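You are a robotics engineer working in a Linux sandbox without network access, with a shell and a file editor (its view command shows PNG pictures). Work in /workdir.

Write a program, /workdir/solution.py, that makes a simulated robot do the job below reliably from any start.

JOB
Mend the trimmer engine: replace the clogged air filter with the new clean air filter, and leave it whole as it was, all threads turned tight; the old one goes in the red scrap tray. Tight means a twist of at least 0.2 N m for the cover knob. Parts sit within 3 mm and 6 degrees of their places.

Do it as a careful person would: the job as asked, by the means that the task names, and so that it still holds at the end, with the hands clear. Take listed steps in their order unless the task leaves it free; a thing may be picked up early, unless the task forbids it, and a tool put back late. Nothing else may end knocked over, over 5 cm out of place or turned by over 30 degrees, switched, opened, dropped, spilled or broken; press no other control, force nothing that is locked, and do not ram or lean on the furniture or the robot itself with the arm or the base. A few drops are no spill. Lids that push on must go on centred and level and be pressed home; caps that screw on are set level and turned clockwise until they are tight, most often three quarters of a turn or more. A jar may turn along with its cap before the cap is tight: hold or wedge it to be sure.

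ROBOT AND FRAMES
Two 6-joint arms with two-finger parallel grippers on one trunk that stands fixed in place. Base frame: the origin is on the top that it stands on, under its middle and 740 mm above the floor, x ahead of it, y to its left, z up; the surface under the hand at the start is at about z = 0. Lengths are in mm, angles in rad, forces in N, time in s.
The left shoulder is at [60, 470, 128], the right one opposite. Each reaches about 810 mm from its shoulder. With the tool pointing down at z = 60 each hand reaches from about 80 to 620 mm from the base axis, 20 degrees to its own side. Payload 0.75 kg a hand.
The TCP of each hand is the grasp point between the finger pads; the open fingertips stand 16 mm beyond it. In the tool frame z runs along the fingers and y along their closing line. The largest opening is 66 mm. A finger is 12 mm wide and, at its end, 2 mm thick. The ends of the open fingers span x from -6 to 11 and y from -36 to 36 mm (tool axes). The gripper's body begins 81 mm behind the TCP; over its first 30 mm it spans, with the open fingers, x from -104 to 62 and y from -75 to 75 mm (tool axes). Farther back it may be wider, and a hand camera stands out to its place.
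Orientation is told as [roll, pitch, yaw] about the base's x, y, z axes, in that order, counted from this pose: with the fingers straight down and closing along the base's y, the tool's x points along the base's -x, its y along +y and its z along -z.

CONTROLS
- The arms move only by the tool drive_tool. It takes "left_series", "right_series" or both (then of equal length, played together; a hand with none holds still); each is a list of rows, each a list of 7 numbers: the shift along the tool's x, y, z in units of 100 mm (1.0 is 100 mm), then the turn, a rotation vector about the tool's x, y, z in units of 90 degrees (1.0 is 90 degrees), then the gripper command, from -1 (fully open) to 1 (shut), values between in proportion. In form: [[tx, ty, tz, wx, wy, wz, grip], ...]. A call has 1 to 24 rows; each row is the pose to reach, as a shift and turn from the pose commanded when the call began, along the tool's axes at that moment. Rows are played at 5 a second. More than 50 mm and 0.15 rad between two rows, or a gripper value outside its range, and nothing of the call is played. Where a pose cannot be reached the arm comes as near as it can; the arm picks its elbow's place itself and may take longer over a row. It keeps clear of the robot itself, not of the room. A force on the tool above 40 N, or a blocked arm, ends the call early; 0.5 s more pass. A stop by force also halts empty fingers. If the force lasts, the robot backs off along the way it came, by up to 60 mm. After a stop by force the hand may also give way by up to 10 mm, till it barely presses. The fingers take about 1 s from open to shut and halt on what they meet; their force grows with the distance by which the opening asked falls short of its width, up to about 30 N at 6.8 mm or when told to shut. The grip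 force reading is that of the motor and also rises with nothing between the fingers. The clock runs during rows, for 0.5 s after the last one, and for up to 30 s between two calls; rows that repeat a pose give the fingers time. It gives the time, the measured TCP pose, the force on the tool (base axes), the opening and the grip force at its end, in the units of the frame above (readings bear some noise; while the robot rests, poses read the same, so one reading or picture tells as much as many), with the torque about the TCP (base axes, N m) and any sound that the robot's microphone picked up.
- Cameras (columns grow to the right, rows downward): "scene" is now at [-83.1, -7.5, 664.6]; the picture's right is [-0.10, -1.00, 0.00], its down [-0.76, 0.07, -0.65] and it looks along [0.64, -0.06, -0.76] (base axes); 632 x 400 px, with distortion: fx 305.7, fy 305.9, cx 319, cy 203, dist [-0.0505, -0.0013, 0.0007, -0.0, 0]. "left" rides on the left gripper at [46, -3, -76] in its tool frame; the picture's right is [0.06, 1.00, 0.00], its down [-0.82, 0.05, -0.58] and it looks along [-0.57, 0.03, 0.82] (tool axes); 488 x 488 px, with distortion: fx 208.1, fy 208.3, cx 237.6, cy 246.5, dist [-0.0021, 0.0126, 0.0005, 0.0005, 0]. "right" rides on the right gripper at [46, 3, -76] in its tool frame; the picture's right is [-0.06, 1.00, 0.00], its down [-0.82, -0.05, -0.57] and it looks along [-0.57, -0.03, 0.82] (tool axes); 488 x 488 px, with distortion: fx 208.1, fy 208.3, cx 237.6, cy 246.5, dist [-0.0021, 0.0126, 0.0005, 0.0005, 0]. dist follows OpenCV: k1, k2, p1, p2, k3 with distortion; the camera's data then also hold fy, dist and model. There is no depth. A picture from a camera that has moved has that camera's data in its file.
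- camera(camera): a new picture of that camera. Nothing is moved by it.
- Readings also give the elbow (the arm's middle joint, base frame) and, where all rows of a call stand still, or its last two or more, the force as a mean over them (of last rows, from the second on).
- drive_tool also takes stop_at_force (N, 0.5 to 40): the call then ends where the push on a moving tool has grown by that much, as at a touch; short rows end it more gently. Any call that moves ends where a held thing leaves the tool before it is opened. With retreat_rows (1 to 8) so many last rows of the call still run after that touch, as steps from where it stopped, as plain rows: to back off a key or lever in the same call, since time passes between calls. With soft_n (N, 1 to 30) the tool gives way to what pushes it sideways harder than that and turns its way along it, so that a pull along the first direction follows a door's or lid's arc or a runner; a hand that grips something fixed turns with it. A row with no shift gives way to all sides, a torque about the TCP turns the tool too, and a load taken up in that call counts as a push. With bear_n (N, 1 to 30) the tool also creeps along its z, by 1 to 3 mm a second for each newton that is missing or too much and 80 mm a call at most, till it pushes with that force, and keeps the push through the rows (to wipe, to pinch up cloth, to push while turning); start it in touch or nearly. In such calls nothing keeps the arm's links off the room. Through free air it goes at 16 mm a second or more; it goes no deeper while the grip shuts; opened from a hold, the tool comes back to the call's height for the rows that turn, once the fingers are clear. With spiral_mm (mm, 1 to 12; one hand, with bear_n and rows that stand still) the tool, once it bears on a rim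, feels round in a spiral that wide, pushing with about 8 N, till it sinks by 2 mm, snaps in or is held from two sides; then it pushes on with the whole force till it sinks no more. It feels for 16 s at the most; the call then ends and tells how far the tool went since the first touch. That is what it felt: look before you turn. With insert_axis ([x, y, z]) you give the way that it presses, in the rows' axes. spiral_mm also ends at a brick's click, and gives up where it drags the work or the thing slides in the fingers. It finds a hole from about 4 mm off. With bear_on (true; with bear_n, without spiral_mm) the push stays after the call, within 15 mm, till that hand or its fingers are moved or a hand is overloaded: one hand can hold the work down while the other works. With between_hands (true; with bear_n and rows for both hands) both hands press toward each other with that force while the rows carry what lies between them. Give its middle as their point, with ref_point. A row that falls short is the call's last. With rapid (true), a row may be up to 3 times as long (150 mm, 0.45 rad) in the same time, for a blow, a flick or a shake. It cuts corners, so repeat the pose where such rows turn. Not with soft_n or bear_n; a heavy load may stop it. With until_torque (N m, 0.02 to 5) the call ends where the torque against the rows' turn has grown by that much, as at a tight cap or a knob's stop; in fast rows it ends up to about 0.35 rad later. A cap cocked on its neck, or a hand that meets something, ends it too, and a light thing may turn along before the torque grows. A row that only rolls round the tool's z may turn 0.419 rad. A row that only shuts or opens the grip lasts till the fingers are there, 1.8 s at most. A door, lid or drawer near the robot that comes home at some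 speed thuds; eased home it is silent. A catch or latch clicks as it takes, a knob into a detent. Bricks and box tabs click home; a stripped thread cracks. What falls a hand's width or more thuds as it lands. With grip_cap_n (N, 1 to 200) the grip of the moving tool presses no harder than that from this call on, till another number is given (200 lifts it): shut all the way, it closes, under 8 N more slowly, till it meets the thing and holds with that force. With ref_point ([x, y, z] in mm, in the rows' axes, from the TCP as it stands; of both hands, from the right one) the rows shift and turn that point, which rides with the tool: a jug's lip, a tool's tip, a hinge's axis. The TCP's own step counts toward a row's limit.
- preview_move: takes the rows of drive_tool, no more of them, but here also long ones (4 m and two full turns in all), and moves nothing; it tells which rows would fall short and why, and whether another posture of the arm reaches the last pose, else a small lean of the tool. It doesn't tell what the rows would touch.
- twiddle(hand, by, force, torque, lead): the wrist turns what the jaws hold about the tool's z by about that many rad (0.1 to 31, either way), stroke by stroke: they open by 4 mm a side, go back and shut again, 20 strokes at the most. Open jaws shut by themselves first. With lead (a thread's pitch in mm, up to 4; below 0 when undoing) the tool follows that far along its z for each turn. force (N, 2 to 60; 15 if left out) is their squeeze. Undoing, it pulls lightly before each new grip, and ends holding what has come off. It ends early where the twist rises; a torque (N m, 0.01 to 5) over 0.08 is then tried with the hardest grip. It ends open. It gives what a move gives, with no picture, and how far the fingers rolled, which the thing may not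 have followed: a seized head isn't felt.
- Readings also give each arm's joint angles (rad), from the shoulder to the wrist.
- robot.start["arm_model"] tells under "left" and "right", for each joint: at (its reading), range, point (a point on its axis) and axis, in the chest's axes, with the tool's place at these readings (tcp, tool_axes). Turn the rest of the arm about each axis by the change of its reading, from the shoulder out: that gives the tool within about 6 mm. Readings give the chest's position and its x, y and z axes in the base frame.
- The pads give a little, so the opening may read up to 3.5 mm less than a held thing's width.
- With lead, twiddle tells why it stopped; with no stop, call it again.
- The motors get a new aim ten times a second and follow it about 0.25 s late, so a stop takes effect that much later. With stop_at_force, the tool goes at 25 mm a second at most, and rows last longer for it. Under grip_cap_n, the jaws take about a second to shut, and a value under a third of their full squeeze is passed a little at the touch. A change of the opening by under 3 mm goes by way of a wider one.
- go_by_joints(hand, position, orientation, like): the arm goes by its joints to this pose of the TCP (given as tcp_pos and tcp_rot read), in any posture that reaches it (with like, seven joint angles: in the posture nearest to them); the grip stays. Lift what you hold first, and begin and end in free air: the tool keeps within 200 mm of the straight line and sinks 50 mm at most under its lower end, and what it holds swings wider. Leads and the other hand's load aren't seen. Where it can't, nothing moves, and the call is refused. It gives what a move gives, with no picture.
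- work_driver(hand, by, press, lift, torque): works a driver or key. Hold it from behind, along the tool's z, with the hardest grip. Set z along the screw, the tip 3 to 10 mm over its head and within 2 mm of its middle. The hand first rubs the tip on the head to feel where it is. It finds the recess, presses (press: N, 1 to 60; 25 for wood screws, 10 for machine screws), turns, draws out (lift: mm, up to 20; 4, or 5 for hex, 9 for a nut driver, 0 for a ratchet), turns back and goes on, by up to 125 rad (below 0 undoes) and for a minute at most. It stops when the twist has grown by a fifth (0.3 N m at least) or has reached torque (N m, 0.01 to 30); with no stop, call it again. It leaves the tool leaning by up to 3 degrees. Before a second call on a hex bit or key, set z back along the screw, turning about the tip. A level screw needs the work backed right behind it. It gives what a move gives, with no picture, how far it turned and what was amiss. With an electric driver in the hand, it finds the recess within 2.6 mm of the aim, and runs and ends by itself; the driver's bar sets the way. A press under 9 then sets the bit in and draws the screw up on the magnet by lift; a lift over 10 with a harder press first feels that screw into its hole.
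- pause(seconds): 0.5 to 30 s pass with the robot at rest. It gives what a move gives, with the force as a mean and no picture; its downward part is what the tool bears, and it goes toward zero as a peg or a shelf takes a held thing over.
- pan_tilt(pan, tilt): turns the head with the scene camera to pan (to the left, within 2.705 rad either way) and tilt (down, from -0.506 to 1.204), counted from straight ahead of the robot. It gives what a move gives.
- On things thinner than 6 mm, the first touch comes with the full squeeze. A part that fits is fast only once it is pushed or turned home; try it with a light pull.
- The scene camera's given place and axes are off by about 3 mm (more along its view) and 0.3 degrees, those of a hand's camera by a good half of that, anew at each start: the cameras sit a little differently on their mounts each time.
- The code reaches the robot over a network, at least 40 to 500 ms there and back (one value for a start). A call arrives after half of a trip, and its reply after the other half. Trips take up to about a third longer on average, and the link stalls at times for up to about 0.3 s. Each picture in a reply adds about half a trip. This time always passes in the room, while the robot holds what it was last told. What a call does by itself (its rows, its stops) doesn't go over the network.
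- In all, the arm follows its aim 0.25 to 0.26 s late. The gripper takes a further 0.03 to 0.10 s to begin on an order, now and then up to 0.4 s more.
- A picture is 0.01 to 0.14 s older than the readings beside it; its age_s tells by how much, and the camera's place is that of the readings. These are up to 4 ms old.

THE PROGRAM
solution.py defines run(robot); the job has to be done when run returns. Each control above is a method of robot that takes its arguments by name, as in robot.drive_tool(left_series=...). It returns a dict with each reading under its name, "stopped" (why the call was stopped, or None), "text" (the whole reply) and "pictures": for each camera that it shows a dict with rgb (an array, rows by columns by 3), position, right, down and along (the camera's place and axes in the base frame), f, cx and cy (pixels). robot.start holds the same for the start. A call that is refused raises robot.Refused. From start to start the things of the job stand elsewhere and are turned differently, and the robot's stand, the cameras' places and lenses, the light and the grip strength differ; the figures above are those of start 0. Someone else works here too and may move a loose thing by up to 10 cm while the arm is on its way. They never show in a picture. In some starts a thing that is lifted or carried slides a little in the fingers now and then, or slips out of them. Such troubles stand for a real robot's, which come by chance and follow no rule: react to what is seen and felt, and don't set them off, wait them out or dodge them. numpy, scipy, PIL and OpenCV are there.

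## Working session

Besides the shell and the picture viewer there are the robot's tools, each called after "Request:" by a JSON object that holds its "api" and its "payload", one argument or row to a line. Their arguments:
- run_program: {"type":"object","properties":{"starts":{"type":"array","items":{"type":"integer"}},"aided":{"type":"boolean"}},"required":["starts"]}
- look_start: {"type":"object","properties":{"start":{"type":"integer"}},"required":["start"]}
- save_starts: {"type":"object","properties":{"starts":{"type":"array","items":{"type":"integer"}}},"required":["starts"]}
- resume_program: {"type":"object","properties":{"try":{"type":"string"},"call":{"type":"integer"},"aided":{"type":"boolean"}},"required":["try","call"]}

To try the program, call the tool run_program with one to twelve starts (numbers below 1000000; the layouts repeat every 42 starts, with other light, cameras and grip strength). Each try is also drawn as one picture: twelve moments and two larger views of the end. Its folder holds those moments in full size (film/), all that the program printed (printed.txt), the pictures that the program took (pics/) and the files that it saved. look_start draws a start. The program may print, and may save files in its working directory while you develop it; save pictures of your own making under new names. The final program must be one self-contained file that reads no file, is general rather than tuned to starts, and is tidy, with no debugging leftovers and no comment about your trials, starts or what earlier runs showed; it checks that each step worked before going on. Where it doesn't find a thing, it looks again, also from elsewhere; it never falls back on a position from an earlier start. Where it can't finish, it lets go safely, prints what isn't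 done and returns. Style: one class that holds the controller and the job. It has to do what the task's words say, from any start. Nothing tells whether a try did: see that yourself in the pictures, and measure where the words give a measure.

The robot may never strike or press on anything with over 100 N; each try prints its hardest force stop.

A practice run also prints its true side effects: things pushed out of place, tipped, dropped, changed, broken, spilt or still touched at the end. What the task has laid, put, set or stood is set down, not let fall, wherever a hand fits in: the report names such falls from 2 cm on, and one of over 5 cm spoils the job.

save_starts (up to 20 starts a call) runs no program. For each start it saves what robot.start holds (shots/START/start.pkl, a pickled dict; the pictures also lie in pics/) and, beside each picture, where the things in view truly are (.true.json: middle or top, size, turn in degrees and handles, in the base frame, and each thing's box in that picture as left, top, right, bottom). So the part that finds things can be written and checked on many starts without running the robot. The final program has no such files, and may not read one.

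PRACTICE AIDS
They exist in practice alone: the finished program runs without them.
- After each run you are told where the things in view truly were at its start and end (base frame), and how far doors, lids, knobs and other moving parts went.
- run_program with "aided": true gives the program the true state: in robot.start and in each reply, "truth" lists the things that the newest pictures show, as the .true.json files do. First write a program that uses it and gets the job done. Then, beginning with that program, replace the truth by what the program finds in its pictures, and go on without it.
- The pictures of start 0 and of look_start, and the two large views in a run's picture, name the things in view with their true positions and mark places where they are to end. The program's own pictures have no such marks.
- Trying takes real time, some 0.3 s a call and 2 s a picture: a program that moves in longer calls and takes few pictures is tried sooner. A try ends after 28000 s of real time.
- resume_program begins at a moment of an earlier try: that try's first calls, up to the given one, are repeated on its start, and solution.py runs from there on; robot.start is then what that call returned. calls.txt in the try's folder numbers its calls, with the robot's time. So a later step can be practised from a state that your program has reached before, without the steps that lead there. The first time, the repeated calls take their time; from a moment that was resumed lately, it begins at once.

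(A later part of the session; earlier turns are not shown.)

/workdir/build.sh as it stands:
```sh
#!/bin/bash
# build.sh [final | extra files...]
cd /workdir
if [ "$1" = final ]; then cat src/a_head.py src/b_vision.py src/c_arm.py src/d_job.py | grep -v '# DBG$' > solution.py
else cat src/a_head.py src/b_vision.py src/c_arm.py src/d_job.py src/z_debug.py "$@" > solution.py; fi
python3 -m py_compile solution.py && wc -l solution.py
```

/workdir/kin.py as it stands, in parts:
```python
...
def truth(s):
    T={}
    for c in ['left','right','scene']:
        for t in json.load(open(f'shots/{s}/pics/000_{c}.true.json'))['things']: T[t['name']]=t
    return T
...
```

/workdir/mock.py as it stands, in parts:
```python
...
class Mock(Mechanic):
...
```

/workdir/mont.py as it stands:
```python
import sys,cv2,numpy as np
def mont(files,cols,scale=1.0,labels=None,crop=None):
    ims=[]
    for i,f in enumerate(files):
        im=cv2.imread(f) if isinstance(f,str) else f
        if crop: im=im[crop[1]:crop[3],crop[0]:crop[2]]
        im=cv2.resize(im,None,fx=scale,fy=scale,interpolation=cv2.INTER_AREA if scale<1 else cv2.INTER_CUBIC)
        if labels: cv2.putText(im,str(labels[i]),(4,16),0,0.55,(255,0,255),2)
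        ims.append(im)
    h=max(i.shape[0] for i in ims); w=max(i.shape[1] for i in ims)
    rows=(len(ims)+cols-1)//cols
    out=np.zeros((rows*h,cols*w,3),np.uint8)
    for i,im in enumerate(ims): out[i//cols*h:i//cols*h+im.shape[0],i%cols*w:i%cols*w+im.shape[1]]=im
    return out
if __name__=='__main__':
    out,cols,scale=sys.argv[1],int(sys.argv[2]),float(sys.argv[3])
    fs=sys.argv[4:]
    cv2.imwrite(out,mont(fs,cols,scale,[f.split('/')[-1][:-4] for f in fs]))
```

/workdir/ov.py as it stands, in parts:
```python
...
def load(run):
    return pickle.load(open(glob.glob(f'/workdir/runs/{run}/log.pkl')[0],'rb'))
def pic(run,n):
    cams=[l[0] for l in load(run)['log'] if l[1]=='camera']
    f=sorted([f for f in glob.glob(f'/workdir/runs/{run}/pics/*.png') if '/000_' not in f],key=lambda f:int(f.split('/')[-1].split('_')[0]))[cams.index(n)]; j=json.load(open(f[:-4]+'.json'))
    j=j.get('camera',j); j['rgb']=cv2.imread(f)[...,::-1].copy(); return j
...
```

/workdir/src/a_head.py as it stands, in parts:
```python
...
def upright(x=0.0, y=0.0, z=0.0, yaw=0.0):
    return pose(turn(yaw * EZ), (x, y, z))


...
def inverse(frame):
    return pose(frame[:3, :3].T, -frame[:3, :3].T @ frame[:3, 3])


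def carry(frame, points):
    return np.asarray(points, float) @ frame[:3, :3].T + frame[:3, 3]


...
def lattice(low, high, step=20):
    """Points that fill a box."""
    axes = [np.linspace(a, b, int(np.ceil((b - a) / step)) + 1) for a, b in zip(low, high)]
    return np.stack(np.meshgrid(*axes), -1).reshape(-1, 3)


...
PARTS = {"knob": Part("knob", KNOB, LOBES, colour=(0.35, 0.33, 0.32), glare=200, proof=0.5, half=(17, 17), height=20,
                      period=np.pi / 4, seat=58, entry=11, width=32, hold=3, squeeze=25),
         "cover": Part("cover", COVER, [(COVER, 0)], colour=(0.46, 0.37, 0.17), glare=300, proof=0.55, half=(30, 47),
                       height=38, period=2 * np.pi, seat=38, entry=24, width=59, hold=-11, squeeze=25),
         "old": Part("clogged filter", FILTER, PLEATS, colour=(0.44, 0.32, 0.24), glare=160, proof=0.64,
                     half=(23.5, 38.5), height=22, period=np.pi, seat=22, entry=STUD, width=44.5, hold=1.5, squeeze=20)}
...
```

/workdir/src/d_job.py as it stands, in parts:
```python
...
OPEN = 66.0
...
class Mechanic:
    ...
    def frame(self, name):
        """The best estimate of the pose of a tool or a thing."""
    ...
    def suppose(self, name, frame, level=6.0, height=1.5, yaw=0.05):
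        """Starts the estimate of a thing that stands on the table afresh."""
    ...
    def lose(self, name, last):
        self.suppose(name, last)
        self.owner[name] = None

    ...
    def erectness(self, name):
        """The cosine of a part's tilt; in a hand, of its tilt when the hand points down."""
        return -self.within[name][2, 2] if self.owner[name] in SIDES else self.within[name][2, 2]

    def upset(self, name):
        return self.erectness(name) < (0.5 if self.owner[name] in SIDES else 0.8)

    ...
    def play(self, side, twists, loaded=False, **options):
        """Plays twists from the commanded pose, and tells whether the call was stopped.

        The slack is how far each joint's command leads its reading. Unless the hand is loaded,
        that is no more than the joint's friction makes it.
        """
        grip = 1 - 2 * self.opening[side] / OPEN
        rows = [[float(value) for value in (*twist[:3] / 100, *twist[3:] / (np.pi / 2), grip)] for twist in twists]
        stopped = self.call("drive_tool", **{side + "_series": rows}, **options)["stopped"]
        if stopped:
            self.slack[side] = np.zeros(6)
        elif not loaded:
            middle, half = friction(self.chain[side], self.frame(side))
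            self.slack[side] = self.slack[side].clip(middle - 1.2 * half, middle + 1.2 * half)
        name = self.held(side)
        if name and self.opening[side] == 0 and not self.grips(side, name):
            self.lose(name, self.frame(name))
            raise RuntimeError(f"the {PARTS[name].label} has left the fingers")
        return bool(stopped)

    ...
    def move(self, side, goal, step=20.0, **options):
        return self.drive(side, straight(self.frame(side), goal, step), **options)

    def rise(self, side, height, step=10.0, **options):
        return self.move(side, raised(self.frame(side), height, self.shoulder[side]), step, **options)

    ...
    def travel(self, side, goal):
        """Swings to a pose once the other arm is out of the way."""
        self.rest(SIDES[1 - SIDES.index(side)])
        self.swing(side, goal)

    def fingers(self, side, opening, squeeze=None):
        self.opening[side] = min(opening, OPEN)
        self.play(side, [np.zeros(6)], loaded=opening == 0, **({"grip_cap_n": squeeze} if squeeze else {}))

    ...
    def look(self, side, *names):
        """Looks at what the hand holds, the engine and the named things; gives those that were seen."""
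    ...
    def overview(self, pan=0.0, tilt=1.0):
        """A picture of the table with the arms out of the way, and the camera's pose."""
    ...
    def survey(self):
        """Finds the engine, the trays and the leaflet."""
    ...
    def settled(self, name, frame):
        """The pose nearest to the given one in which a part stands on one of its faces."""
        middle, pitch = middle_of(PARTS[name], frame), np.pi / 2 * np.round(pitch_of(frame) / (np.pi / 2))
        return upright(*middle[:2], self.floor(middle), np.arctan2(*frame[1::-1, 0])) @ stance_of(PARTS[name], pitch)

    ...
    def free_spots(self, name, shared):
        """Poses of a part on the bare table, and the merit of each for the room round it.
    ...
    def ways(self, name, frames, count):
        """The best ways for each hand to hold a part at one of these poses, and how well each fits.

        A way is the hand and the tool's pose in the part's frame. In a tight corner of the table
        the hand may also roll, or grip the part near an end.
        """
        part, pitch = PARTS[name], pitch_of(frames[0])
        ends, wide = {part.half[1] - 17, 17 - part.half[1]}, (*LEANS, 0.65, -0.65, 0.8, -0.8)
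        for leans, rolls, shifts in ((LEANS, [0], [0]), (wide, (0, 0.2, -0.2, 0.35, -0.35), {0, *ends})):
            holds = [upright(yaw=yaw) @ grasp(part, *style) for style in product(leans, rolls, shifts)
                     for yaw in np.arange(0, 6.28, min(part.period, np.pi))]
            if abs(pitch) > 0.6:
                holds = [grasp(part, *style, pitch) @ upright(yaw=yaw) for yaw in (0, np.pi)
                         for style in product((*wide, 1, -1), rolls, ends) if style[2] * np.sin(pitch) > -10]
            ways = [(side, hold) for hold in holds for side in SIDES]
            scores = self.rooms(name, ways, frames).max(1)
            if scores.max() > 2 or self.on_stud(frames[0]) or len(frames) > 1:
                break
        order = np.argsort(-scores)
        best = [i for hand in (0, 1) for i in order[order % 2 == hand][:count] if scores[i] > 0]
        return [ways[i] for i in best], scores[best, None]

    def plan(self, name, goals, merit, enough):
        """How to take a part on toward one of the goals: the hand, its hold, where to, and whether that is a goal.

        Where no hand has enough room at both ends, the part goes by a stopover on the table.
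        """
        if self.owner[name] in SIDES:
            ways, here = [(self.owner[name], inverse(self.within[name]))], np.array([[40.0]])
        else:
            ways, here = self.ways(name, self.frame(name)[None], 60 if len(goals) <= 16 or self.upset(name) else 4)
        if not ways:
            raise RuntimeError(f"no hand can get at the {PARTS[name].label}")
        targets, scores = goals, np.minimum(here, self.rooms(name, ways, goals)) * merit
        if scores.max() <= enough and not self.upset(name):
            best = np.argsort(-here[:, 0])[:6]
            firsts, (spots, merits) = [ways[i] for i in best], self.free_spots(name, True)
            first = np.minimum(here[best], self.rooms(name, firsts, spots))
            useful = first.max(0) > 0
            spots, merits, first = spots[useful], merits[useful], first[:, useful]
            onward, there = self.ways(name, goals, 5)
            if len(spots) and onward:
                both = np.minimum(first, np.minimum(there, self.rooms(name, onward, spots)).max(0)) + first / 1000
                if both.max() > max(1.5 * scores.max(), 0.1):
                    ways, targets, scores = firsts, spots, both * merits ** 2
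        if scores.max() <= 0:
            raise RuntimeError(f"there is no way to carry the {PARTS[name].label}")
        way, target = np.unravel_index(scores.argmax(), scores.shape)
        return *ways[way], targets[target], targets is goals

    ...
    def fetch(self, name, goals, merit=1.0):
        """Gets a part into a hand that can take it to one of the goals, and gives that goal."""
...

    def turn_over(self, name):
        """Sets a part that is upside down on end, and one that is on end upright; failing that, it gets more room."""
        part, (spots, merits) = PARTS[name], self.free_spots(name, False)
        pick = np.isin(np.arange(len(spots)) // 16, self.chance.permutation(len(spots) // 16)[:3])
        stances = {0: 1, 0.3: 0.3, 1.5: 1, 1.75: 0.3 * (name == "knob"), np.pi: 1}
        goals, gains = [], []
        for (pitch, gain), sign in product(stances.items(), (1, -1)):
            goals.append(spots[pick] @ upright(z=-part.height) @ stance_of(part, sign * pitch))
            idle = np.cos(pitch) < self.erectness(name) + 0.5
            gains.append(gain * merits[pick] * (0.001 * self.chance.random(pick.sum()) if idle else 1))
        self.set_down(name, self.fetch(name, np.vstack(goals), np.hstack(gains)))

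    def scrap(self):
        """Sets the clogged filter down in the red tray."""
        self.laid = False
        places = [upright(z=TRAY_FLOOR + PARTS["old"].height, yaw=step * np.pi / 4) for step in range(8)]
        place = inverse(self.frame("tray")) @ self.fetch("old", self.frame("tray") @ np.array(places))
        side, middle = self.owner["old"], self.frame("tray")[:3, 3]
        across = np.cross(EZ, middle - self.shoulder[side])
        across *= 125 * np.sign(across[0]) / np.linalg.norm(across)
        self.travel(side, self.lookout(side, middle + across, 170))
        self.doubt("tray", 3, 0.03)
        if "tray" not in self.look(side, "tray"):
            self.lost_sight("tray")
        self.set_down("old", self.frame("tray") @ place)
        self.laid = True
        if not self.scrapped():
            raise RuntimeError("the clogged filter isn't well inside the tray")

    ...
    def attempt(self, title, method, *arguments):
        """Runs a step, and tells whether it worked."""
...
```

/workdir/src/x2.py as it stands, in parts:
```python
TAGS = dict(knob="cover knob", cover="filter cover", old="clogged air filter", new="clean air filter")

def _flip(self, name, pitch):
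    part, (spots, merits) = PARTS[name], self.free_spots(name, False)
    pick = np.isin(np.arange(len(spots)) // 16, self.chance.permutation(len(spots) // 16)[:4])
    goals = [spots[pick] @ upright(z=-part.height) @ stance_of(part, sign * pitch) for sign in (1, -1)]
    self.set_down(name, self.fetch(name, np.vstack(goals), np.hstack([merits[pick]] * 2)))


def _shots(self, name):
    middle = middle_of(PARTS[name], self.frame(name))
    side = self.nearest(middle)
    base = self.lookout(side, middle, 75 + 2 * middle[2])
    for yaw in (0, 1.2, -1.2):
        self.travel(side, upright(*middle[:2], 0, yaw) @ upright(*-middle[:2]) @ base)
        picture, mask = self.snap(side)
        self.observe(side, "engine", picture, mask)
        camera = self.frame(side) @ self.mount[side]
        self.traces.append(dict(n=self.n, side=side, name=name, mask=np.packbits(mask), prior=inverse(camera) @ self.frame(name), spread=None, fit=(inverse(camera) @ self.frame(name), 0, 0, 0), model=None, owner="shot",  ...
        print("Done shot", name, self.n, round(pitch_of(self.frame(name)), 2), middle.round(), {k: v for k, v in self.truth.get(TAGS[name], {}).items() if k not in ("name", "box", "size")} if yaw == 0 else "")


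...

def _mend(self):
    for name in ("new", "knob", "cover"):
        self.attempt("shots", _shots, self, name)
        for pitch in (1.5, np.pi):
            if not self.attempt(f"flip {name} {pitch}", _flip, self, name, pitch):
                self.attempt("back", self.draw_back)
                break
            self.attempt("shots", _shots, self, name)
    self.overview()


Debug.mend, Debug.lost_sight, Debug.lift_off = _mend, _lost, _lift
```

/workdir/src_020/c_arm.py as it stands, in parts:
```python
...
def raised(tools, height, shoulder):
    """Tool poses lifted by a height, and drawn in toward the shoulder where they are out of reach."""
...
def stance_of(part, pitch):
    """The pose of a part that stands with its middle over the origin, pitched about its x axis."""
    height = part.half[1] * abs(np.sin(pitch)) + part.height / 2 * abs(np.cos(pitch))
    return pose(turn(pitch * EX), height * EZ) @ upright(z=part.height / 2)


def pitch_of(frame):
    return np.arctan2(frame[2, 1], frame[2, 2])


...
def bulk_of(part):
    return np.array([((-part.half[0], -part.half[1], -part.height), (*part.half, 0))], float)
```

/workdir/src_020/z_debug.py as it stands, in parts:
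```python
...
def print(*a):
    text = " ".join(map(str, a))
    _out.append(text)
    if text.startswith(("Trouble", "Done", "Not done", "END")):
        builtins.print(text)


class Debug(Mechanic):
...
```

```bash
cd /workdir && grep -E "^\[|->|Trouble|STEP|STOP" runs/021_start33/debug.txt | cut -c1-170 | head -70; sed -n '/set_down cover/,/Done shot cover 276/p' runs/021_start33/debug.txt | cut -c1-200
```

```text
STEP shots at n=138 t=249 cpu=1 wall=282
STEP flip new 1.5 at n=146 t=266 cpu=1 wall=299
[plan new] n=146 t=266
   -> ['left', ([0.0, 0.0, 2.0], 0, [0.0, 0.0]), ([130.0, -110.0, 22.0], 112, [0.0, 0.0]), False] 3.5s
[reach_for left new] n=146 t=266
[set_down new] n=154 t=280
    d159 t296 l to [ 131. -110.   12.] err [ 1.77 -0.62 10.18] [ 0.55 -0.    0.14] F [-0.5, 4.6, -0.3] w 44.4 n 12 STOP
[plan new] n=162 t=299
   -> ['right', ([0.0, 0.0, 2.0], 0, [0.0, 0.0]), ([90.0, -190.0, 22.0], 90, [0.0, 0.0]), False] 4.5s
[reach_for right new] n=162 t=299
[set_down new] n=175 t=331
    d179 t339 r to [  89. -190.   12.] err [-0.31  1.    9.41] [ 0.03 -0.12  0.07] F [0.1, -2.3, -0.8] w 44.2 n 13 STOP
[plan new] n=182 t=342
   -> ['right', ([0.0, 0.0, 2.0], 0, [0.0, 0.0]), ([90.0, -190.0, 22.0], 90, [0.0, 0.0]), False] 3.7s
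[reach_for right new] n=182 t=342
[set_down new] n=191 t=363
    d195 t370 r to [  91. -190.   12.] err [-0.96 -0.11 10.06] [-0.11  0.24  0.06] F [-1.2, -2.9, 1.3] w 44.6 n 13 STOP
[plan new] n=198 t=373
   -> ['right', ([0.0, 0.0, 2.0], 0, [0.0, 0.0]), ([90.0, -190.0, 22.0], 90, [0.0, 0.0]), False] 3.8s
[reach_for right new] n=198 t=373
[set_down new] n=210 t=391
    d214 t398 r to [  91. -190.   13.] err [-0.3   0.16  9.94] [ 0.03  0.05 -0.16] F [0.1, -1.8, 1.0] w 44.6 n 13 STOP
[plan new] n=217 t=401
   -> ['right', ([0.0, 0.0, 2.0], 0, [0.0, 0.0]), ([90.0, -190.0, 22.0], 90, [0.0, 0.0]), False] 3.6s
[reach_for right new] n=217 t=401
[set_down new] n=225 t=416
    d229 t423 r to [  89. -190.   12.] err [-0.73  0.84  9.92] [-0.24 -0.05 -0.09] F [-0.6, -2.2, -0.9] w 44.2 n 12 STOP
Trouble when trying to flip new 1.5: the clean filter doesn't get to a hand that can place it
STEP back at n=232 t=426 cpu=33 wall=513
[draw_back ] n=232 t=426
STEP shots at n=234 t=430 cpu=33 wall=516
STEP flip knob 1.5 at n=241 t=446 cpu=34 wall=533
[plan knob] n=241 t=446
Trouble when trying to flip knob 1.5: there is no way to carry the knob
STEP back at n=241 t=446 cpu=38 wall=537
[draw_back ] n=241 t=446
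STEP shots at n=243 t=454 cpu=38 wall=543
STEP flip cover 1.5 at n=250 t=468 cpu=39 wall=559
[plan cover] n=250 t=468
   -> ['left', ([-0.0, -2.0, -10.0], -90, [0.0, 0.2]), ([477.0, 208.0, 50.0], -23, [0.38, 0.92]), True] 3.2s
[reach_for left cover] n=250 t=468
[set_down cover] n=266 t=490
    d270 t498 l to [473. 198.  42.] err [ 1.81 -0.43 19.22] [-0.36 -0.17  0.24] F [6.1, -1.1, -2.5] w 59.1 n 14 STOP
    d271 t500 l to [473. 198.  36.] err [ 0.6   0.32 16.64] [-0.02  0.14  0.35] F [-5.4, 0.8, -1.6] w 59.1 n 13 STOP
Trouble ignored cover 274
STEP shots at n=274 t=503 cpu=45 wall=603
STEP flip cover 3.141592653589793 at n=281 t=519 cpu=46 wall=617
[plan cover] n=281 t=519
   -> ['left', ([0.0, -42.0, -32.0], 90, [0.0, 0.7]), ([490.0, 210.0, 0.0], 0, [0.0, -0.0]), True] 0.3s
[reach_for left cover] n=281 t=519
Trouble ignored cover 284
Trouble ignored cover 286
Trouble ignored cover 288
Trouble when trying to flip cover 3.141592653589793: the fingers didn't close on the cover
STEP back at n=292 t=541 cpu=48 wall=635
[draw_back ] n=292 t=541
[set_down cover] n=266 t=490
    d267 t494 l to [473. 198.  87.] err [ 1.57  0.68 -0.97] [0.05 0.24 0.12] F [-11.4, 0.8, 1.1] w 59.1 n 13 
    p268 cover/left sup 0.82 n 133 strain 0 [ 0.03  0.07 -0.23] [-0.03  0.29 -0.03]
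    p268 engine/ sup 0.72 n 33 strain 3 [-2.69 -0.53 -2.56] [ 0.43 -0.22 -0.29]
      = inhand [ 5.03  0.03 -9.21] [11.51 -0.25] TE [270.0, -7.0] -63.0 T cover [466.0, 195.0, 83.0] -22.0 86 est [471.38 189.94  82.81]
    d269 t496 l to [473. 198.  66.] err [ 1.08 -0.34  2.19] [-0.32 -0.22  0.21] F [1.3, 0.1, 2.3] w 59.1 n 4 
    ! 270 ["stopped in row 5 (left hand): the force on the tool changed by as much as was asked; the commanded pose now lies on the row's line"]
    d270 t498 l to [473. 198.  42.] err [ 1.81 -0.43 19.22] [-0.36 -0.17  0.24] F [6.1, -1.1, -2.5] w 59.1 n 14 STOP
    ! 271 ["stopped in row 8 (left hand): the force on the tool changed by as much as was asked; the commanded pose now lies on the row's line"]
    d271 t500 l to [473. 198.  36.] err [ 0.6   0.32 16.64] [-0.02  0.14  0.35] F [-5.4, 0.8, -1.6] w 59.1 n 13 STOP
    d273 t503 l to [475. 198.  96.] err [ 2.53 -0.45  3.82] [0.06 0.08 0.83] F [-0.1, -0.3, -5.5] w 65.9 n 5 
    wide 0.57 0.73
    p274 engine/ sup 0.73 n 157 strain 8 [-0.29 -4.06 -1.09] [ 2.68  0.65 -0.65]
    p274 cover/table sup 0.34 n 92 strain 5 [-3.54  0.44  6.67] [ 0.1   3.21 -0.22]
      = TE [270.0, -7.0] -63.0
Trouble ignored cover 274
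STEP shots at n=274 t=503 cpu=45 wall=603
    d275 t508 l to [425. 221. 169.] err [0.56 0.28 3.86] [-0.49 -0.56  0.01] F [-7.7, 5.7, -4.4] w 65.9 n 18 
    p276 engine/ sup 0.75 n 38 strain 2 [-0.83 -2.43 -0.27] [-0.45  0.15  0.05]
Done shot cover 276 -1.57 [471. 190.  47.] {'centre': [480.0, 230.0, 19.0], 'yaw': -21.0, 'tilt': 180, 'foot_top_z': [0.0, 38.0]}
```

```bash
cd /workdir && cat mock2.py | head -70; cat mock.py | head -60
```

```text
from mock import *
rng=np.random.default_rng(int(sys.argv[1])); res=Counter()
for trial in range(int(sys.argv[2])):
    n=int(rng.integers(42)); name=['knob','cover','new'][trial%3]; m=Mock(n); m.survey(); part=PARTS[name]
    for k in('knob','cover','old'): m.suppose(k,upright(-300,0,20))
    while True:
        p=np.r_[rng.uniform(120,540),rng.uniform(-300,340),5]
        if gaps(p[None,None],m.obstacles(name))[0]>part.half[1]+5: break
    m.suppose(name,upright(*p[:2],0,rng.uniform(-3,3))@stance_of(part,np.pi)); t=time.time(); out='loop'
    try:
        for k in range(4):
            m.turn_over(name); m.notes.append('p%.1f'%pitch_of(m.frame(name)))
            if not m.upset(name): out='ok'; break
    except RuntimeError as e: out=str(e)
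    res[name,out]+=1; print(n,name,p[:2].round(),'gap %.0f'%gaps(p[None,None],[m.obstacles(name)[-6]])[0],out,*m.notes,m.robot.worst[0],'%.0fs'%(time.time()-t),flush=True)
print(res)
# kinematic mock: perfect arm, perfect sight; tests planning and the flow only
exec(''.join(open(f'src/{n}.py').read() for n in('a_head','b_vision','c_arm','d_job')))
import pickle,sys,time; from kin import truth
np.set_printoptions(precision=1,suppress=True,linewidth=200)
def leaf(c):
    C=camera_pose(c); return C@spot_fits(c,C,LEAFLET,(450,0,0),(150,500),np.radians(np.arange(-125,-54,5)))[0].frame
NEAR={2,9,12,14,18,24,25,26,27,28,29,33,34,36,40,41,1,43,16,17,22}
class Robot:
    class Refused(Exception): pass
    def __init__(s,n):
        s.start=pickle.load(open(f'shots/{n}/start.pkl','rb')); s.r=dict(s.start); s.t=0; s.calls=0; s.worst=(99,None); s.m=None
        s.ch={h:chain_of(s.start['arm_model'][h],s.start['chest position']) for h in SIDES}; s.q={h:np.array(s.start[h+'_joint angles'])[JOINTS] for h in SIDES}; s.c=dict(s.q)
    def drive_tool(s,**k):
        h='left' if 'left_series' in k else 'right'; rows=np.array(k[h+'_series']); assert 1<=len(rows)<=24
        C=forward(s.ch[h],s.c[h])[0]; prev=C; stop=None; m=s.m; tools=[]
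        for r in rows:
            G=C@nudge(np.r_[r[:3]*100,r[3:6]*np.pi/2]); t=twist_of(inverse(prev)@G); prev=G
            assert np.linalg.norm(t[:3])<50 and (np.linalg.norm(t[3:])<.15 or (abs(r[:5]).max()==0 and abs(t[5])<.419)),t
            s.c[h]=solve(s.ch[h],G,s.c[h]); e=twist_of(inverse(G)@forward(s.ch[h],s.c[h])[0]); c=s.c[h]
            if abs(e[:3]).max()>.5 or c[2]<.22 or c[2]>3.05 or c[4]>2.15 or abs(c[5])>2.85 or c[1]>1.2 or abs(c[3])>2.5 or c[4]<.15 or abs(c[3])>1.6: print('   LIMIT',h,(c*10),e[:3],G[:3,3])
            mi,ha=friction(s.ch[h],G); s.q[h]=s.q[h].clip(c-mi-.85*ha,c-mi+.85*ha); s.t+=.2; tools.append(forward(s.ch[h],s.q[h])[0])
            n=m.held(h)
            if n and 'stop_at_force' in k:
                f=tools[-1]@m.within[n]; on=np.hypot(*(f[:2,3]-m.frame('engine')[:2,3]))<10
                if (f[2,3]<SEAT+PARTS[n].seat+7*(n=='knob')) if on else carry(f,lattice(*bulk_of(PARTS[n])[0],100))[:,2].min()<m.floor(f[:3,3]): stop='force'; s.c[h]=s.q[h]; break
        tools=np.array(tools)
        if m.scenery:
            near=np.hypot(*(tools[:,:2,3]-m.frame('engine')[:2,3]).T)<25
            if (~near).any():
                O=[o for o in m.obstacles(*PARTS) if o[1] is not TRAY_BULK]; n=m.held(h); body=HAND if not n else np.vstack([HAND,carry(m.within[n],lattice(*bulk_of(PARTS[n])[0]))])
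                cl=clearance(tools[~near],m.shoulder[h],O,body); 
                if cl.min()<s.worst[0]: s.worst=(round(float(cl.min())),h,n,tools[~near][cl.argmin(),:3,3].round())
        s.t+=.8; s.calls+=1; T=forward(s.ch[h],s.q[h])[0]; w=33*(1-rows[-1,6])
        if w==0: w=PARTS[m.held(h) or m.target].width
        q=np.zeros(7); q[JOINTS]=s.q[h]
        s.r=dict(s.r,**{h+'_tcp_pos':T[:3,3],h+'_tcp_rot':Rotation.from_matrix((T@DOWN)[:3,:3]).as_euler('xyz'),h+'_joint angles':q,h+'_width':w,'stopped':stop,'time':s.t}); return s.r
class Mock(Mechanic):
    def __init__(s,n):
        r=Robot(n); r.m=s; super().__init__(r); s.T=truth(n); s.n=n; s.turned=0; s.pics=0; s.notes=[]
    def survey(s):
        s.mapped=True
        for h in SIDES: s.rest(h); s.mount[h]=np.eye(4)
        T=s.T; U=lambda n,z:upright(*T[n]['centre'][:2],z,np.radians(T[n]['yaw']))
        s.suppose('engine',U('cover knob',SEAT)); s.suppose('tray',U('red scrap tray',0) if 'red scrap tray' in T else upright(270,-280))
        s.scenery=[(U('blue spares tray',0),TRAY_BULK),(U('engine leaflet',0)@upright(0,-96.5) if 'engine leaflet' in T else leaf(s.robot.start['pictures']['scene']),LEAFLET_BULK)]
        s.scenery.append((upright(x=650 if s.n in NEAR else 692),WALL_BULK)); s.suppose('new',s.settled('new',U('clean air filter',22))); s.visit('new',s.frame('new'),0)
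    def visit(s,name,f,yaw): h=s.nearest(f[:3,3]); s.travel(h,s.lookout(h,f[:3,3],130)); return True
    def let_go(s,side,name,owner):
        super().let_go(side,name,owner)
        if owner=='engine':
            if not s.seated(name): s.notes.append('OFF%s'%s.within[name][:3,3].round(1))
            s.within[name]=upright(z=PARTS[name].seat,yaw=heading(s.within[name]))
    def look(s,side,*names): s.pics+=1; return {'engine',*names,s.held(side)}
    def close_on(s,side,name): s.target=name; super().close_on(side,name)
    def knob_is_loose(s,side): return True
    def grip_knob(s,*a): super().grip_knob(*a); return 6
    def tighten_knob(s): s.tight=True
    def plan(s,name,*a,**k):
        t=time.time(); o=super().plan(name,*a,**k); s.notes.append(f"{name[0]}{o[0][0].upper()}{'' if np.hypot(*o[1][:2,2])<.05 else '%.2f'%np.hypot(*o[1][:2,2])}>{o[2][0,3]:.0f},{o[2][1,3]:.0f}"+(f'({time.time()-t:.0f}s)' if time.time()-t>2 else '')); return o
if __name__=='__main__':
```

```bash
cd /workdir && python3 - <<'EOF'
s=open('src/d_job.py').read()
old=s[s.index("    def turn_over(self"):s.index("    def scrap(self")]
new='''    def tip(self, name, spot):
        """Lets the held part go aslant, just over the table, so that it tips on to its foot."""
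        side = self.owner[name]
        self.travel(side, raised(spot @ inverse(self.within[name]), 35, self.shoulder[side]))
        self.look(side)
        self.move(side, spot @ inverse(self.within[name]), 4, stop_at_force=12)
        self.lose(name, self.settled(name, self.frame(name)))
        self.fingers(side, OPEN)
        self.move(side, upright(z=10) @ self.frame(side) @ upright(z=-45), 8)
        self.rise(side, 50)

    def turn_over(self, name, stances=None):
        """Swings a part that isn't upright round as far as a hand can; failing that, it gets more room.

        A stance is a pitch, a height over the table and a merit. Only the knob stands on its edge.
        """
        part, (spots, merits) = PARTS[name], self.free_spots(name, False)
        pick = np.isin(np.arange(len(spots)) // 16, self.chance.permutation(len(spots) // 16)[:3])
        stances = stances or [(0, 0, 1), (0.3, 0, 0.5), (0.6, 3, 0.3), (np.pi, 0, 1)] + (
            [(np.pi / 2, 0, 1)] if name == "knob" else [(0.95, 3, 0.3), (0.95, 15, 0.1), (0.95, 30, 0.03)])
        goals, gains = [], []
        for (pitch, lift, gain), sign in product(stances, (1, -1)):
            goals.append(spots[pick] @ upright(z=lift - part.height) @ stance_of(part, sign * pitch))
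            idle = abs(np.cos(pitch) - self.erectness(name)) < 0.3 or pitch == np.pi and len(stances) > 1
            gains.append(gain * merits[pick] * (0.001 * self.chance.random(pick.sum()) if idle else 1))
        spot = self.fetch(name, np.vstack(goals), np.hstack(gains))
        (self.tip if abs(np.sin(2 * pitch_of(spot))) > 0.7 else self.set_down)(name, spot)

'''
s=s.replace(old,new)
s=s.replace("            if abs(pitch) > 0.6:\n","            if abs(pitch) > 0.6 or getattr(self, 'wide', 0):\n")
open('src/d_job.py','w').write(s)
m=open('mock2.py').read()
m=m.replace("m.turn_over(name); m.notes","m.turn_over(name); m.owner[name]='table'; m.notes")
m=m.replace("from mock import *","from mock import *\n_tip=Mock.tip\ndef tip(s,name,spot):\n    s.notes.append('TIP p%.2f low %.0f lean %.2f'%(pitch_of(spot),carry(spot,lattice(*bulk_of(PARTS[name])[0],100))[:,2].min(),np.arccos(-(spot@inverse(s.within[name]))[2,2]))); _tip(s,name,spot)\nMock.tip=tip")
open('mock2.py','w').write(m)
EOF
python3 mock2.py 1 18 2>&1 | cut -c1-220 | grep -v LIMIT; python3 mock2.py 1 18 2>&1 | grep -c LIMIT
```

```text
19 knob [132. 182.] gap 565 ok kL0.34>430,190 p-3.1 kL0.72>486,299 p-1.6 kL0.80>427,211 p0.0 11 3s
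21 cover [258. 205.] gap 439 ok cL0.72>419,159 TIP p-0.95 low 30 lean 1.39 p-1.6 cL0.98>235,270 TIP p-0.95 low 3 lean 0.42 p-1.6 cL0.54>490,150(3s) p0.0 0 6s
5 new [524. 164.] gap 173 loop nL0.72>424,184 TIP p-0.95 low 3 lean 1.39 p-1.6 nL0.94>450,199(3s) TIP p-0.95 low 3 lean 0.27 p-1.6 nL0.94>487,142(2s) TIP p-0.95 low 3 lean 0.27 p-1.6 nL0.94>450,179(2s) TIP p-0.95 low 3 l
19 knob [169.  99.] gap 528 no hand can get at the knob 99 0s
15 cover [146. 110.] gap 551 ok cL>450,270 p3.1 cL0.72>464,256(3s) TIP p-0.95 low 3 lean 1.39 p-1.6 cL0.94>490,285(3s) TIP p-0.95 low 3 lean 0.27 p-1.6 cL0.54>470,250(3s) p0.0 17 10s
25 new [473.  26.] gap 182 ok nL0.72>467,262 TIP p-0.95 low 3 lean 1.39 p-1.6 nL0.54>490,290(3s) p0.0 5 5s
41 knob [407. 204.] gap 248 ok kL0.61>430,260 p-1.6 kL0.98>488,295 TIP p-0.60 low 3 lean 0.77 p0.0 11 1s
31 cover [154. 247.] gap 543 ok cL0.72>476,284(3s) TIP p0.95 low 3 lean 1.39 p1.6 cL0.54>490,290(3s) p0.0 17 7s
35 new [123. 113.] gap 574 ok nL0.61>162,167(3s) TIP p-0.95 low 30 lean 1.54 p-1.6 nL0.94>490,299(3s) TIP p-0.95 low 3 lean 0.27 p-1.6 nL0.54>190,250(4s) p0.0 22 11s
36 knob [ 471. -120.] gap 184 no hand can get at the knob 37 0s
29 cover [458. 317.] gap 197 loop cL>470,170 p3.1 cL0.72>496,304(3s) TIP p0.95 low 3 lean 1.39 p1.6 cL0.98>490,175(3s) TIP p0.95 low 3 lean 0.42 p1.6 cL0.94>490,275 TIP p0.95 low 3 lean 0.27 p1.6 9 9s
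26 new [130. 131.] gap 525 ok nL>430,190(2s) p3.1 nL0.72>447,222(3s) TIP p0.95 low 3 lean 1.39 p1.6 nL0.94>430,281(3s) TIP p0.95 low 3 lean 0.27 p1.6 nL0.54>430,270(3s) p0.0 5 12s
39 knob [492. 123.] gap 205 ok kL0.72>430,200 p1.6 kL0.88>474,254 TIP p0.60 low 3 lean 0.47 p0.0 10 3s
34 cover [164. 105.] gap 491 ok cL0.72>399,239(2s) TIP p-0.95 low 3 lean 1.39 p-1.6 cL0.94>410,305(2s) TIP p-0.95 low 3 lean 0.27 p-1.6 cL0.54>430,290(3s) p0.0 0 9s
1 new [395. -24.] gap 260 there is no way to carry the clean filter 47 0s
30 knob [385. 219.] gap 312 ok kL0.72>466,279 p-1.6 kL0.88>490,296 TIP p-0.60 low 3 lean 0.47 p0.0 11 3s
40 cover [ 222. -136.] gap 433 ok cR0.84>96,-196(3s) TIP p0.95 low 3 lean 1.19 p1.6 cR0.54>170,-130(3s) p0.0 9 7s
22 new [399.  -8.] gap 256 no hand can get at the clean filter 73 0s
Counter({('cover', 'ok'): 5, ('knob', 'ok'): 4, ('new', 'ok'): 3, ('knob', 'no hand can get at the knob'): 2, ('new', 'loop'): 1, ('cover', 'loop'): 1, ('new', 'there is no way to carry the clean filter'): 1, ('new', 'no
99
```

```bash
cd /workdir && python3 - <<'EOF'
s=open('src/d_job.py').read()
s=s.replace("        self.lose(name, self.settled(name, self.frame(name)))\n        self.fingers(side, OPEN)","        self.lose(name, self.frame(name))\n        self.fingers(side, OPEN)")
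open('src/d_job.py','w').write(s)
m=open('mock2.py').read()
m=m.replace("_tip(s,name,spot)\n","_tip(s,name,spot); s.suppose(name,upright(*spot[:2,3],PARTS[name].height))\n")
open('mock2.py','w').write(m)
x=open('src/x2.py').read()
x=x[:x.index("def _flip")]+'''def _truth(self, name):
    self.overview()
    t, e = self.truth[TAGS[name]], self.truth["trimmer engine"]
    off = carry(self.frame("engine"), (53, 5.9, 0))[:2] - e["centre"][:2]
    print("Done truth", name, self.n, t["centre"], t["yaw"], t["tilt"], t["foot_top_z"])
    pitch = np.radians(t["tilt"])
    self.suppose(name, upright(*(t["centre"][:2] + off), t["foot_top_z"][0], np.radians(t["yaw"])) @ stance_of(PARTS[name], pitch), 4, 1, 0.05)


'''+x[x.index("def _shots"):x.index("def _mend")]+'''def _mend(self):
    for name in ("new", "knob", "cover"):
        self.wide = 1
        if name == "knob":
            self.attempt("edge", self.turn_over, name, [(np.pi / 2, 0, 1)])
            self.attempt("shots", _shots, self, name)
            self.attempt("edge", self.turn_over, name, [(np.pi, 0, 1)])
        else:
            self.attempt("flip", self.turn_over, name, [(2.19, 3, 0.3), (2.19, 15, 0.1), (2.19, 30, 0.03)])
        self.wide = 0
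        self.attempt("back", self.draw_back)
        _truth(self, name)
        self.attempt("shots", _shots, self, name)
    for name in ("cover", "new", "knob"):
        for _ in range(1 + (name == "knob")):
            if self.upset(name):
                self.attempt("turn " + name, self.turn_over, name)
                self.attempt("back", self.draw_back)
        _truth(self, name)


Debug.mend, Debug.lost_sight, Debug.lift_off = _mend, _lost, _lift
'''
open('src/x2.py','w').write(x)
EOF
python3 mock2.py 1 9 2>&1 | cut -c1-200 | awk '!/LIMIT/ || ++k%6==1'; grep -m3 -o "TE \[[^]]*\] [-0-9.]*" runs/021_start33/debug.txt; python3 - <<'EOF'
import pickle
exec(''.join(open(f'/workdir/src/{n}.py').read() for n in('a_head',)))
L=pickle.load(open('/workdir/runs/020_start33/log.pkl','rb')); d=pickle.loads(L['snaps'][138]); print(d['state'][18:22], carry(upright(248,41,0,np.radians(-63)),(53,5.9,0)), carry(inverse(upright(248,41,0,np.radians(-63))),(270,-7,0)))
EOF
```

```text
19 knob [132. 182.] gap 565 ok kL0.34>430,190 p-3.1 kL0.72>486,299 p-1.6 kL0.80>427,211 p0.0 11 3s
21 cover [258. 205.] gap 439 ok cL0.72>419,159 TIP p-0.95 low 30 lean 1.39 p0.0 0 1s
5 new [524. 164.] gap 173 ok nL0.72>424,184 TIP p-0.95 low 3 lean 1.39 p0.0 5 2s
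19 knob [169.  99.] gap 528 no hand can get at the knob 99 0s
15 cover [146. 110.] gap 551 ok cL>450,270 p3.1 cL0.72>464,256(3s) TIP p-0.95 low 3 lean 1.39 p0.0 17 4s
25 new [473.  26.] gap 182 ok nL0.72>467,262 TIP p-0.95 low 3 lean 1.39 p0.0 5 1s
   LIMIT left [ 6.  11.2  4.7 -4.9 21.7 -7.3] [ 0. -0.  0.] [500.3 264.6  54.9]
   LIMIT left [ 6.1 10.5  4.2 -4.9 22.6 -7.5] [ 0. -0.  0.] [490.5 257.2 104.9]
41 knob [407. 204.] gap 248 ok kL0.61>430,260 p-1.6 kL0.98>488,295 TIP p-0.60 low 3 lean 0.77 p0.0 11 2s
31 cover [154. 247.] gap 543 ok cL0.72>476,284(3s) TIP p0.95 low 3 lean 1.39 p0.0 17 4s
35 new [123. 113.] gap 574 ok nL0.61>162,167(3s) TIP p-0.95 low 30 lean 1.54 p0.0 22 4s
Counter({('cover', 'ok'): 3, ('new', 'ok'): 3, ('knob', 'ok'): 2, ('knob', 'no hand can get at the knob'): 1})
TE [270.0, -7.0] -63.0
TE [270.0, -7.0] -63.0
TE [270.0, -7.0] -63.0
[253.24687251  38.76812854 138.62686375  -1.11258755] [277.31843498  -3.54480183   0.        ] [52.75610416 -2.18940046  0.        ]
```

```bash
cd /workdir && sed -i 's/(53, 5.9, 0)/(52.8, -2.2, 0)/' src/x2.py && ./build.sh src/r.py src/x2.py
```

```text
1897 solution.py
```

Request:
{"api": "resume_program", "payload": {
  "try": "020_start33",
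  "call": 138,
  "aided": true
}}

```text
start 33: the program ran to its end; ended at 357 s after 48 calls; force stops 0; side effects: none; picture: runs/022_start33/film.png
truly, at the start (base frame, mm): trimmer engine middle [270.0, -7.0, 99.0], turned -63.0 degrees; clean air filter middle [250.0, 271.0, 15.0], turned 128.0 degrees; filter cover middle [248.0, 41.0, 157.0], turned -63.0 degrees; cover knob middle [248.0, 41.0, 186.0], turned -63.0 degrees; scrap tray top [260.0, -269.0, 4.0], turned -100.0 degrees; blue spares tray middle [245.0, 300.0, 6.0], turned -106.0 degrees; red scrap tray middle [260.0, -269.0, 6.0], turned -100.0 degrees; engine leaflet middle [477.0, -390.0, 133.0], turned -89.0 degrees
truly, at the end (base frame, mm): trimmer engine middle [270.0, -7.0, 99.0], turned -63.0 degrees; clean air filter middle [250.0, 271.0, 15.0], turned 128.0 degrees; filter cover middle [464.0, 194.0, 19.0], turned 0.0 degrees; cover knob middle [424.0, 293.0, 10.0], turned 22.0 degrees; clogged air filter middle [258.0, -271.0, 15.0], turned -8.0 degrees; scrap tray top [260.0, -269.0, 4.0], turned -100.0 degrees; engine leaflet middle [477.0, -390.0, 133.0], turned -89.0 degrees; blue spares tray middle [245.0, 300.0, 6.0], turned -106.0 degrees; red scrap tray middle [260.0, -269.0, 6.0], turned -100.0 degrees; blue t-shirt middle [346.0, 646.0, 2.0], its own corners (two of the hem, then the upper outer ends) [[179.0, 415.0, 2.0], [512.0, 415.0, 2.0], [598.0, 761.0, 3.0], [94.0, 761.0, 3.0]], the middle of its top edge [346.0, 849.0, 2.0], 100% lying open
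Trouble when trying to flip: there is no way to carry the clean filter
Done truth new 143 [250.0, 271.0, 15.0] 128.0 0 [4.0, 26.0]
Done shot new 145 0.0 [255. 268.  15.] {'centre': [250.0, 271.0, 15.0], 'yaw': 128.0, 'tilt': 0, 'foot_top_z': [4.0, 26.0]}
Done shot new 147 0.0 [255. 268.  15.] 
Done shot new 149 0.0 [255. 268.  15.] 
Trouble when trying to edge: there is no way to carry the knob
Done shot knob 151 0.0 [429. 290.  10.] {'centre': [424.0, 293.0, 10.0], 'yaw': 22.0, 'tilt': 0, 'foot_top_z': [0.0, 20.0]}
Done shot knob 153 0.0 [429. 290.  10.] 
Done shot knob 156 0.0 [429. 290.  10.] 
Trouble when trying to edge: there is no way to carry the knob
Done truth knob 161 [424.0, 293.0, 10.0] 22.0 0 [0.0, 20.0]
Done shot knob 163 0.0 [428. 290.  10.] {'centre': [424.0, 293.0, 10.0], 'yaw': 22.0, 'tilt': 0, 'foot_top_z': [0.0, 20.0]}
Done shot knob 165 0.0 [428. 290.  10.] 
Done shot knob 167 0.0 [428. 290.  10.] 
Trouble when trying to flip: there is no way to carry the cover
Done truth cover 172 [464.0, 194.0, 19.0] 0.0 0 [0.0, 38.0]
Done shot cover 174 0.0 [468. 191.  19.] {'centre': [464.0, 194.0, 19.0], 'yaw': 0.0, 'tilt': 0, 'foot_top_z': [0.0, 38.0]}
Done shot cover 176 0.0 [468. 191.  19.] 
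Done shot cover 179 0.0 [468. 191.  19.] 
Done truth cover 182 [464.0, 194.0, 19.0] 0.0 0 [0.0, 38.0]
Done truth new 184 [250.0, 271.0, 15.0] 128.0 0 [4.0, 26.0]
Done truth knob 186 [424.0, 293.0, 10.0] 22.0 0 [0.0, 20.0]
END t 356.4 calls 186 cpu 22
```

```bash
cd /workdir && sed -i 's/60 if len(goals) <= 16 or self.upset(name) else 4)/60 if len(goals) <= 16 or self.upset(name) or getattr(self, "wide", 0) else 4)/; s/if scores.max() <= enough and not self.upset(name):/if scores.max() <= enough and not self.upset(name) and not getattr(self, "wide", 0):/' src/d_job.py && cat > t8.py <<'EOF'
from mock import *
m=Mock(33); m.survey()
m.suppose('old',upright(260,-270,26)); m.suppose('knob',upright(428,290,20)); m.suppose('cover',upright(468,191,38))
for name in ('new','knob','cover'):
    m.wide=1
    for st in ([[(np.pi/2,0,1)],[(np.pi,0,1)]] if name=='knob' else [[(2.19, 3, 0.3), (2.19, 15, 0.1), (2.19, 30, 0.03)]]):
        try: m.turn_over(name,st); m.owner[name]='table'; print(name,m.notes,pitch_of(m.frame(name)))
        except RuntimeError as e: print(name,e)
        m.notes=[]
EOF
python3 t8.py | cut -c1-200
```

```text
new ['nL0.72>118,173'] 2.1904808226440577
knob ['kL0.72>374,199'] 1.5707963267948963
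knob there is no way to carry the knob
cover ['cL0.72>456,244'] 2.1903066328315184
```

```bash
cd /workdir && sed -i 's/\[(np.pi,0,1)\]\]/[(2.55,3,1),(2.55,15,.3),(2.2,3,.1)]]/' t8.py && python3 t8.py | cut -c1-200 && sed -i 's/\[(np.pi, 0, 1)\])/[(2.55, 3, 1), (2.55, 15, 0.3), (2.2, 3, 0.1)])/' src/x2.py && ./build.sh src/r.py src/x2.py
```

```text
new ['nL0.72>118,173'] 2.1904808226440577
knob ['kL0.72>374,199'] 1.5707963267948963
knob ['kL0.98>415,292'] 2.5499763225887833
cover ['cL0.72>441,161'] 2.1900262200123817
1897 solution.py
```

Request:
{"api": "resume_program", "payload": {
  "try": "020_start33",
  "call": 138,
  "aided": true
}}

```text
start 33: the program crashed; ended at 499 s after 123 calls; force stops 0; side effects: none; picture: runs/023_start33/film.png
truly, at the start (base frame, mm): trimmer engine middle [270.0, -7.0, 99.0], turned -63.0 degrees; clean air filter middle [250.0, 271.0, 15.0], turned 128.0 degrees; filter cover middle [248.0, 41.0, 157.0], turned -63.0 degrees; cover knob middle [248.0, 41.0, 186.0], turned -63.0 degrees; scrap tray top [260.0, -269.0, 4.0], turned -100.0 degrees; blue spares tray middle [245.0, 300.0, 6.0], turned -106.0 degrees; red scrap tray middle [260.0, -269.0, 6.0], turned -100.0 degrees; engine leaflet middle [477.0, -390.0, 133.0], turned -89.0 degrees
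truly, at the end (base frame, mm): 
Done lift new True
Done truth new 160 [96.0, 169.0, 11.0] -89.0 180 [0.0, 22.0]
Done shot new 162 3.14 [101. 166.  11.] {'centre': [96.0, 169.0, 11.0], 'yaw': -89.0, 'tilt': 180, 'foot_top_z': [0.0, 22.0]}
Done shot new 164 3.14 [101. 166.  11.] 
Done shot new 166 3.14 [101. 166.  11.] 
Trouble when trying to edge: there is no way to carry the knob
Done shot knob 169 0.0 [429. 290.   9.] {'centre': [424.0, 293.0, 10.0], 'yaw': 22.0, 'tilt': 0, 'foot_top_z': [0.0, 20.0]}
Done shot knob 171 0.0 [429. 290.   9.] 
Done shot knob 173 0.0 [429. 290.   9.] 
Trouble when trying to edge: there is no way to carry the knob
Done truth knob 178 [424.0, 293.0, 10.0] 22.0 0 [0.0, 20.0]
Done shot knob 180 0.0 [428. 290.  10.] {'centre': [424.0, 293.0, 10.0], 'yaw': 22.0, 'tilt': 0, 'foot_top_z': [0.0, 20.0]}
Done shot knob 182 0.0 [428. 290.  10.] 
Done shot knob 185 0.0 [428. 290.  10.] 
Done lift cover True
Done truth cover 206 [455.0, 197.0, 19.0] -178.0 180 [0.0, 38.0]
Done shot cover 208 3.14 [459. 194.  19.] {'centre': [455.0, 197.0, 19.0], 'yaw': -178.0, 'tilt': 180, 'foot_top_z': [0.0, 38.0]}
Done shot cover 210 3.14 [459. 194.  19.] 
Done shot cover 212 3.14 [459. 194.  19.] 
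Done lift cover True
Done truth cover 237 [444.0, 229.0, 19.0] -16.0 0 [0.0, 38.0]
Trouble ignored new 240
Trouble ignored new 242
Trouble ignored new 245
Done lift new False
Trouble ignored new 255
END t 498.2 calls 261 cpu 18
Traceback (most recent call last):
  File "solution.py", line 1830, in run
    m.mend()
    ~~~~~~^^
  File "solution.py", line 1894, in _mend
    _truth(self, name)
    ~~~~~~^^^^^^^^^^^^
  File "solution.py", line 1846, in _truth
    t, e = self.truth[TAGS[name]], self.truth["trimmer engine"]
           ~~~~~~~~~~^^^^^^^^^^^^
KeyError: 'clean air filter'
```

```bash
cd /workdir && rm -f v/a.png && python3 - <<'EOF'
from ov import *
run='023_start33'; L=load(run)
print([l[0] for l in L['log'] if l[1]=='camera'])
ims=[]
for n in (162,164,166,240,245,248,251):
    try: c=pic(run,n)
    except ValueError: continue
    ims.append(cv2.resize(c['rgb'][60:360,90:390,::-1],None,fx=2,fy=2,interpolation=cv2.INTER_CUBIC))
cv2.imwrite('v/a.png',mont(ims[:6],3,1,list('abcdef')))
EOF
sed -n '/STEP turn new/,$p' runs/023_start33/debug.txt | cut -c1-170
```

```text
[142, 144, 148, 151, 160, 162, 164, 166, 169, 171, 173, 178, 180, 182, 185, 187, 189, 193, 197, 206, 208, 210, 212, 216, 218, 221, 224, 228, 237, 240, 242, 245, 248, 250, 255, 261]
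STEP turn new at n=237 t=457 cpu=14 wall=316
[plan new] n=237 t=457
   -> ['left', ([0.0, 22.0, -22.0], -90, [0.0, -0.0]), ([70.0, 190.0, 0.0], 0, [-0.0, -0.0]), True] 1.4s
[reach_for left new] n=237 t=457
    d239 t466 l to [ 79. 165.  98.] err [ 1.18  2.03 -3.12] [0.76 0.69 0.09] F [-0.7, -0.5, 3.0] w 66.1 n 27 
    p240 engine/ sup 0.00 n 0 strain 0 [0. 0. 0.] [0. 0. 0.]
    p240 new/table sup 0.00 n 0 strain 0 [0. 0. 0.] [0. 0. 0.]
Trouble ignored new 240
    d241 t468 l to [ 79. 165.  48.] err [-0.1   0.56  1.2 ] [ 0.23 -0.01  0.43] F [-0.3, -1.9, 3.2] w 63.0 n 3 
    p242 engine/ sup 0.00 n 0 strain 0 [0. 0. 0.] [0. 0. 0.]
    p242 new/table sup 0.00 n 0 strain 0 [0. 0. 0.] [0. 0. 0.]
Trouble ignored new 242
    d243 t471 l to [ 79. 165.  22.] err [-0.15  0.76 -1.51] [ 0.01  0.2  -0.14] F [0.5, -1.0, 3.9] w 63.0 n 6 
    d244 t472 l to [ 79. 165.  23.] err [-0.36 -0.44 -0.66] [-0.17 -0.3  -0.12] F [-0.6, 1.3, -6.2] w 63.0 n 1 
    p245 engine/ sup 0.00 n 0 strain 0 [0. 0. 0.] [0. 0. 0.]
    p245 new/table sup 0.00 n 0 strain 0 [0. 0. 0.] [0. 0. 0.]
Trouble ignored new 245
    d247 t476 l to [ 79. 164.  59.] err [ 0.88  1.1  -0.78] [0.3  0.1  0.14] F [-0.4, 1.4, -5.0] w 44.0 n 8 
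    p248 new/left sup 0.00 n 0 strain 0 [0. 0. 0.] [0. 0. 0.]
    p248 new/left sup 0.00 n 0 strain 0 [0. 0. 0.] [0. 0. 0.]
    p248 engine/ sup 0.00 n 0 strain 0 [0. 0. 0.] [0. 0. 0.]
Done lift new False
[set_down new] n=248 t=476
    d249 t479 l to [ 51. 180.  59.] err [-0.05  0.55 -1.52] [-0.07  0.29 -0.06] F [0.1, -8.2, -1.0] w 44.0 n 4 
    p250 new/left sup 0.00 n 0 strain 0 [0. 0. 0.] [0. 0. 0.]
    p250 new/left sup 0.00 n 0 strain 0 [0. 0. 0.] [0. 0. 0.]
    p250 engine/ sup 0.00 n 0 strain 0 [0. 0. 0.] [0. 0. 0.]
    d251 t481 l to [ 51. 180.  38.] err [ 0.22  0.05 -1.26] [ 0.32  0.15 -0.13] F [-1.2, -1.8, 3.7] w 44.0 n 4 
    ! 252 ["stopped in row 8 (left hand): the force on the tool changed by as much as was asked; the commanded pose now lies on the row's line"]
    d252 t484 l to [ 51. 180.  14.] err [0.05 0.53 9.95] [ 0.15  0.14 -0.23] F [-0.6, -0.7, -1.1] w 44.0 n 12 STOP
    d254 t486 l to [ 51. 181.  54.] err [0.31 2.16 0.38] [0.42 0.04 0.22] F [0.3, 0.2, -5.9] w 62.3 n 4 
    p255 engine/ sup 0.00 n 0 strain 0 [0. 0. 0.] [0. 0. 0.]
    p255 new/table sup 0.00 n 0 strain 0 [0. 0. 0.] [0. 0. 0.]
Trouble ignored new 255
STEP back at n=255 t=486 cpu=18 wall=361
[draw_back ] n=255 t=486
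    d257 t491 l to [ 51. 182. 115.] err [ 0.27  2.75 -1.23] [0.75 0.33 0.15] F [0.6, 0.1, -5.3] w 66.1 n 7 
    d259 t497 l to [260. 423. 310.] err [ 0.99  1.98 -0.69] [0.02 0.48 0.09] F [-0.9, 0.3, -5.3] w 66.1 n 23 
END t 498.2 calls 261 cpu 18
offsets [-23.   2.  -4. 100. -28.  22.] [0.23 3.52 0.45] [  2.   4.  -5. -26.   3.  44.] [ 0.52 -0.43 -1.95]
```

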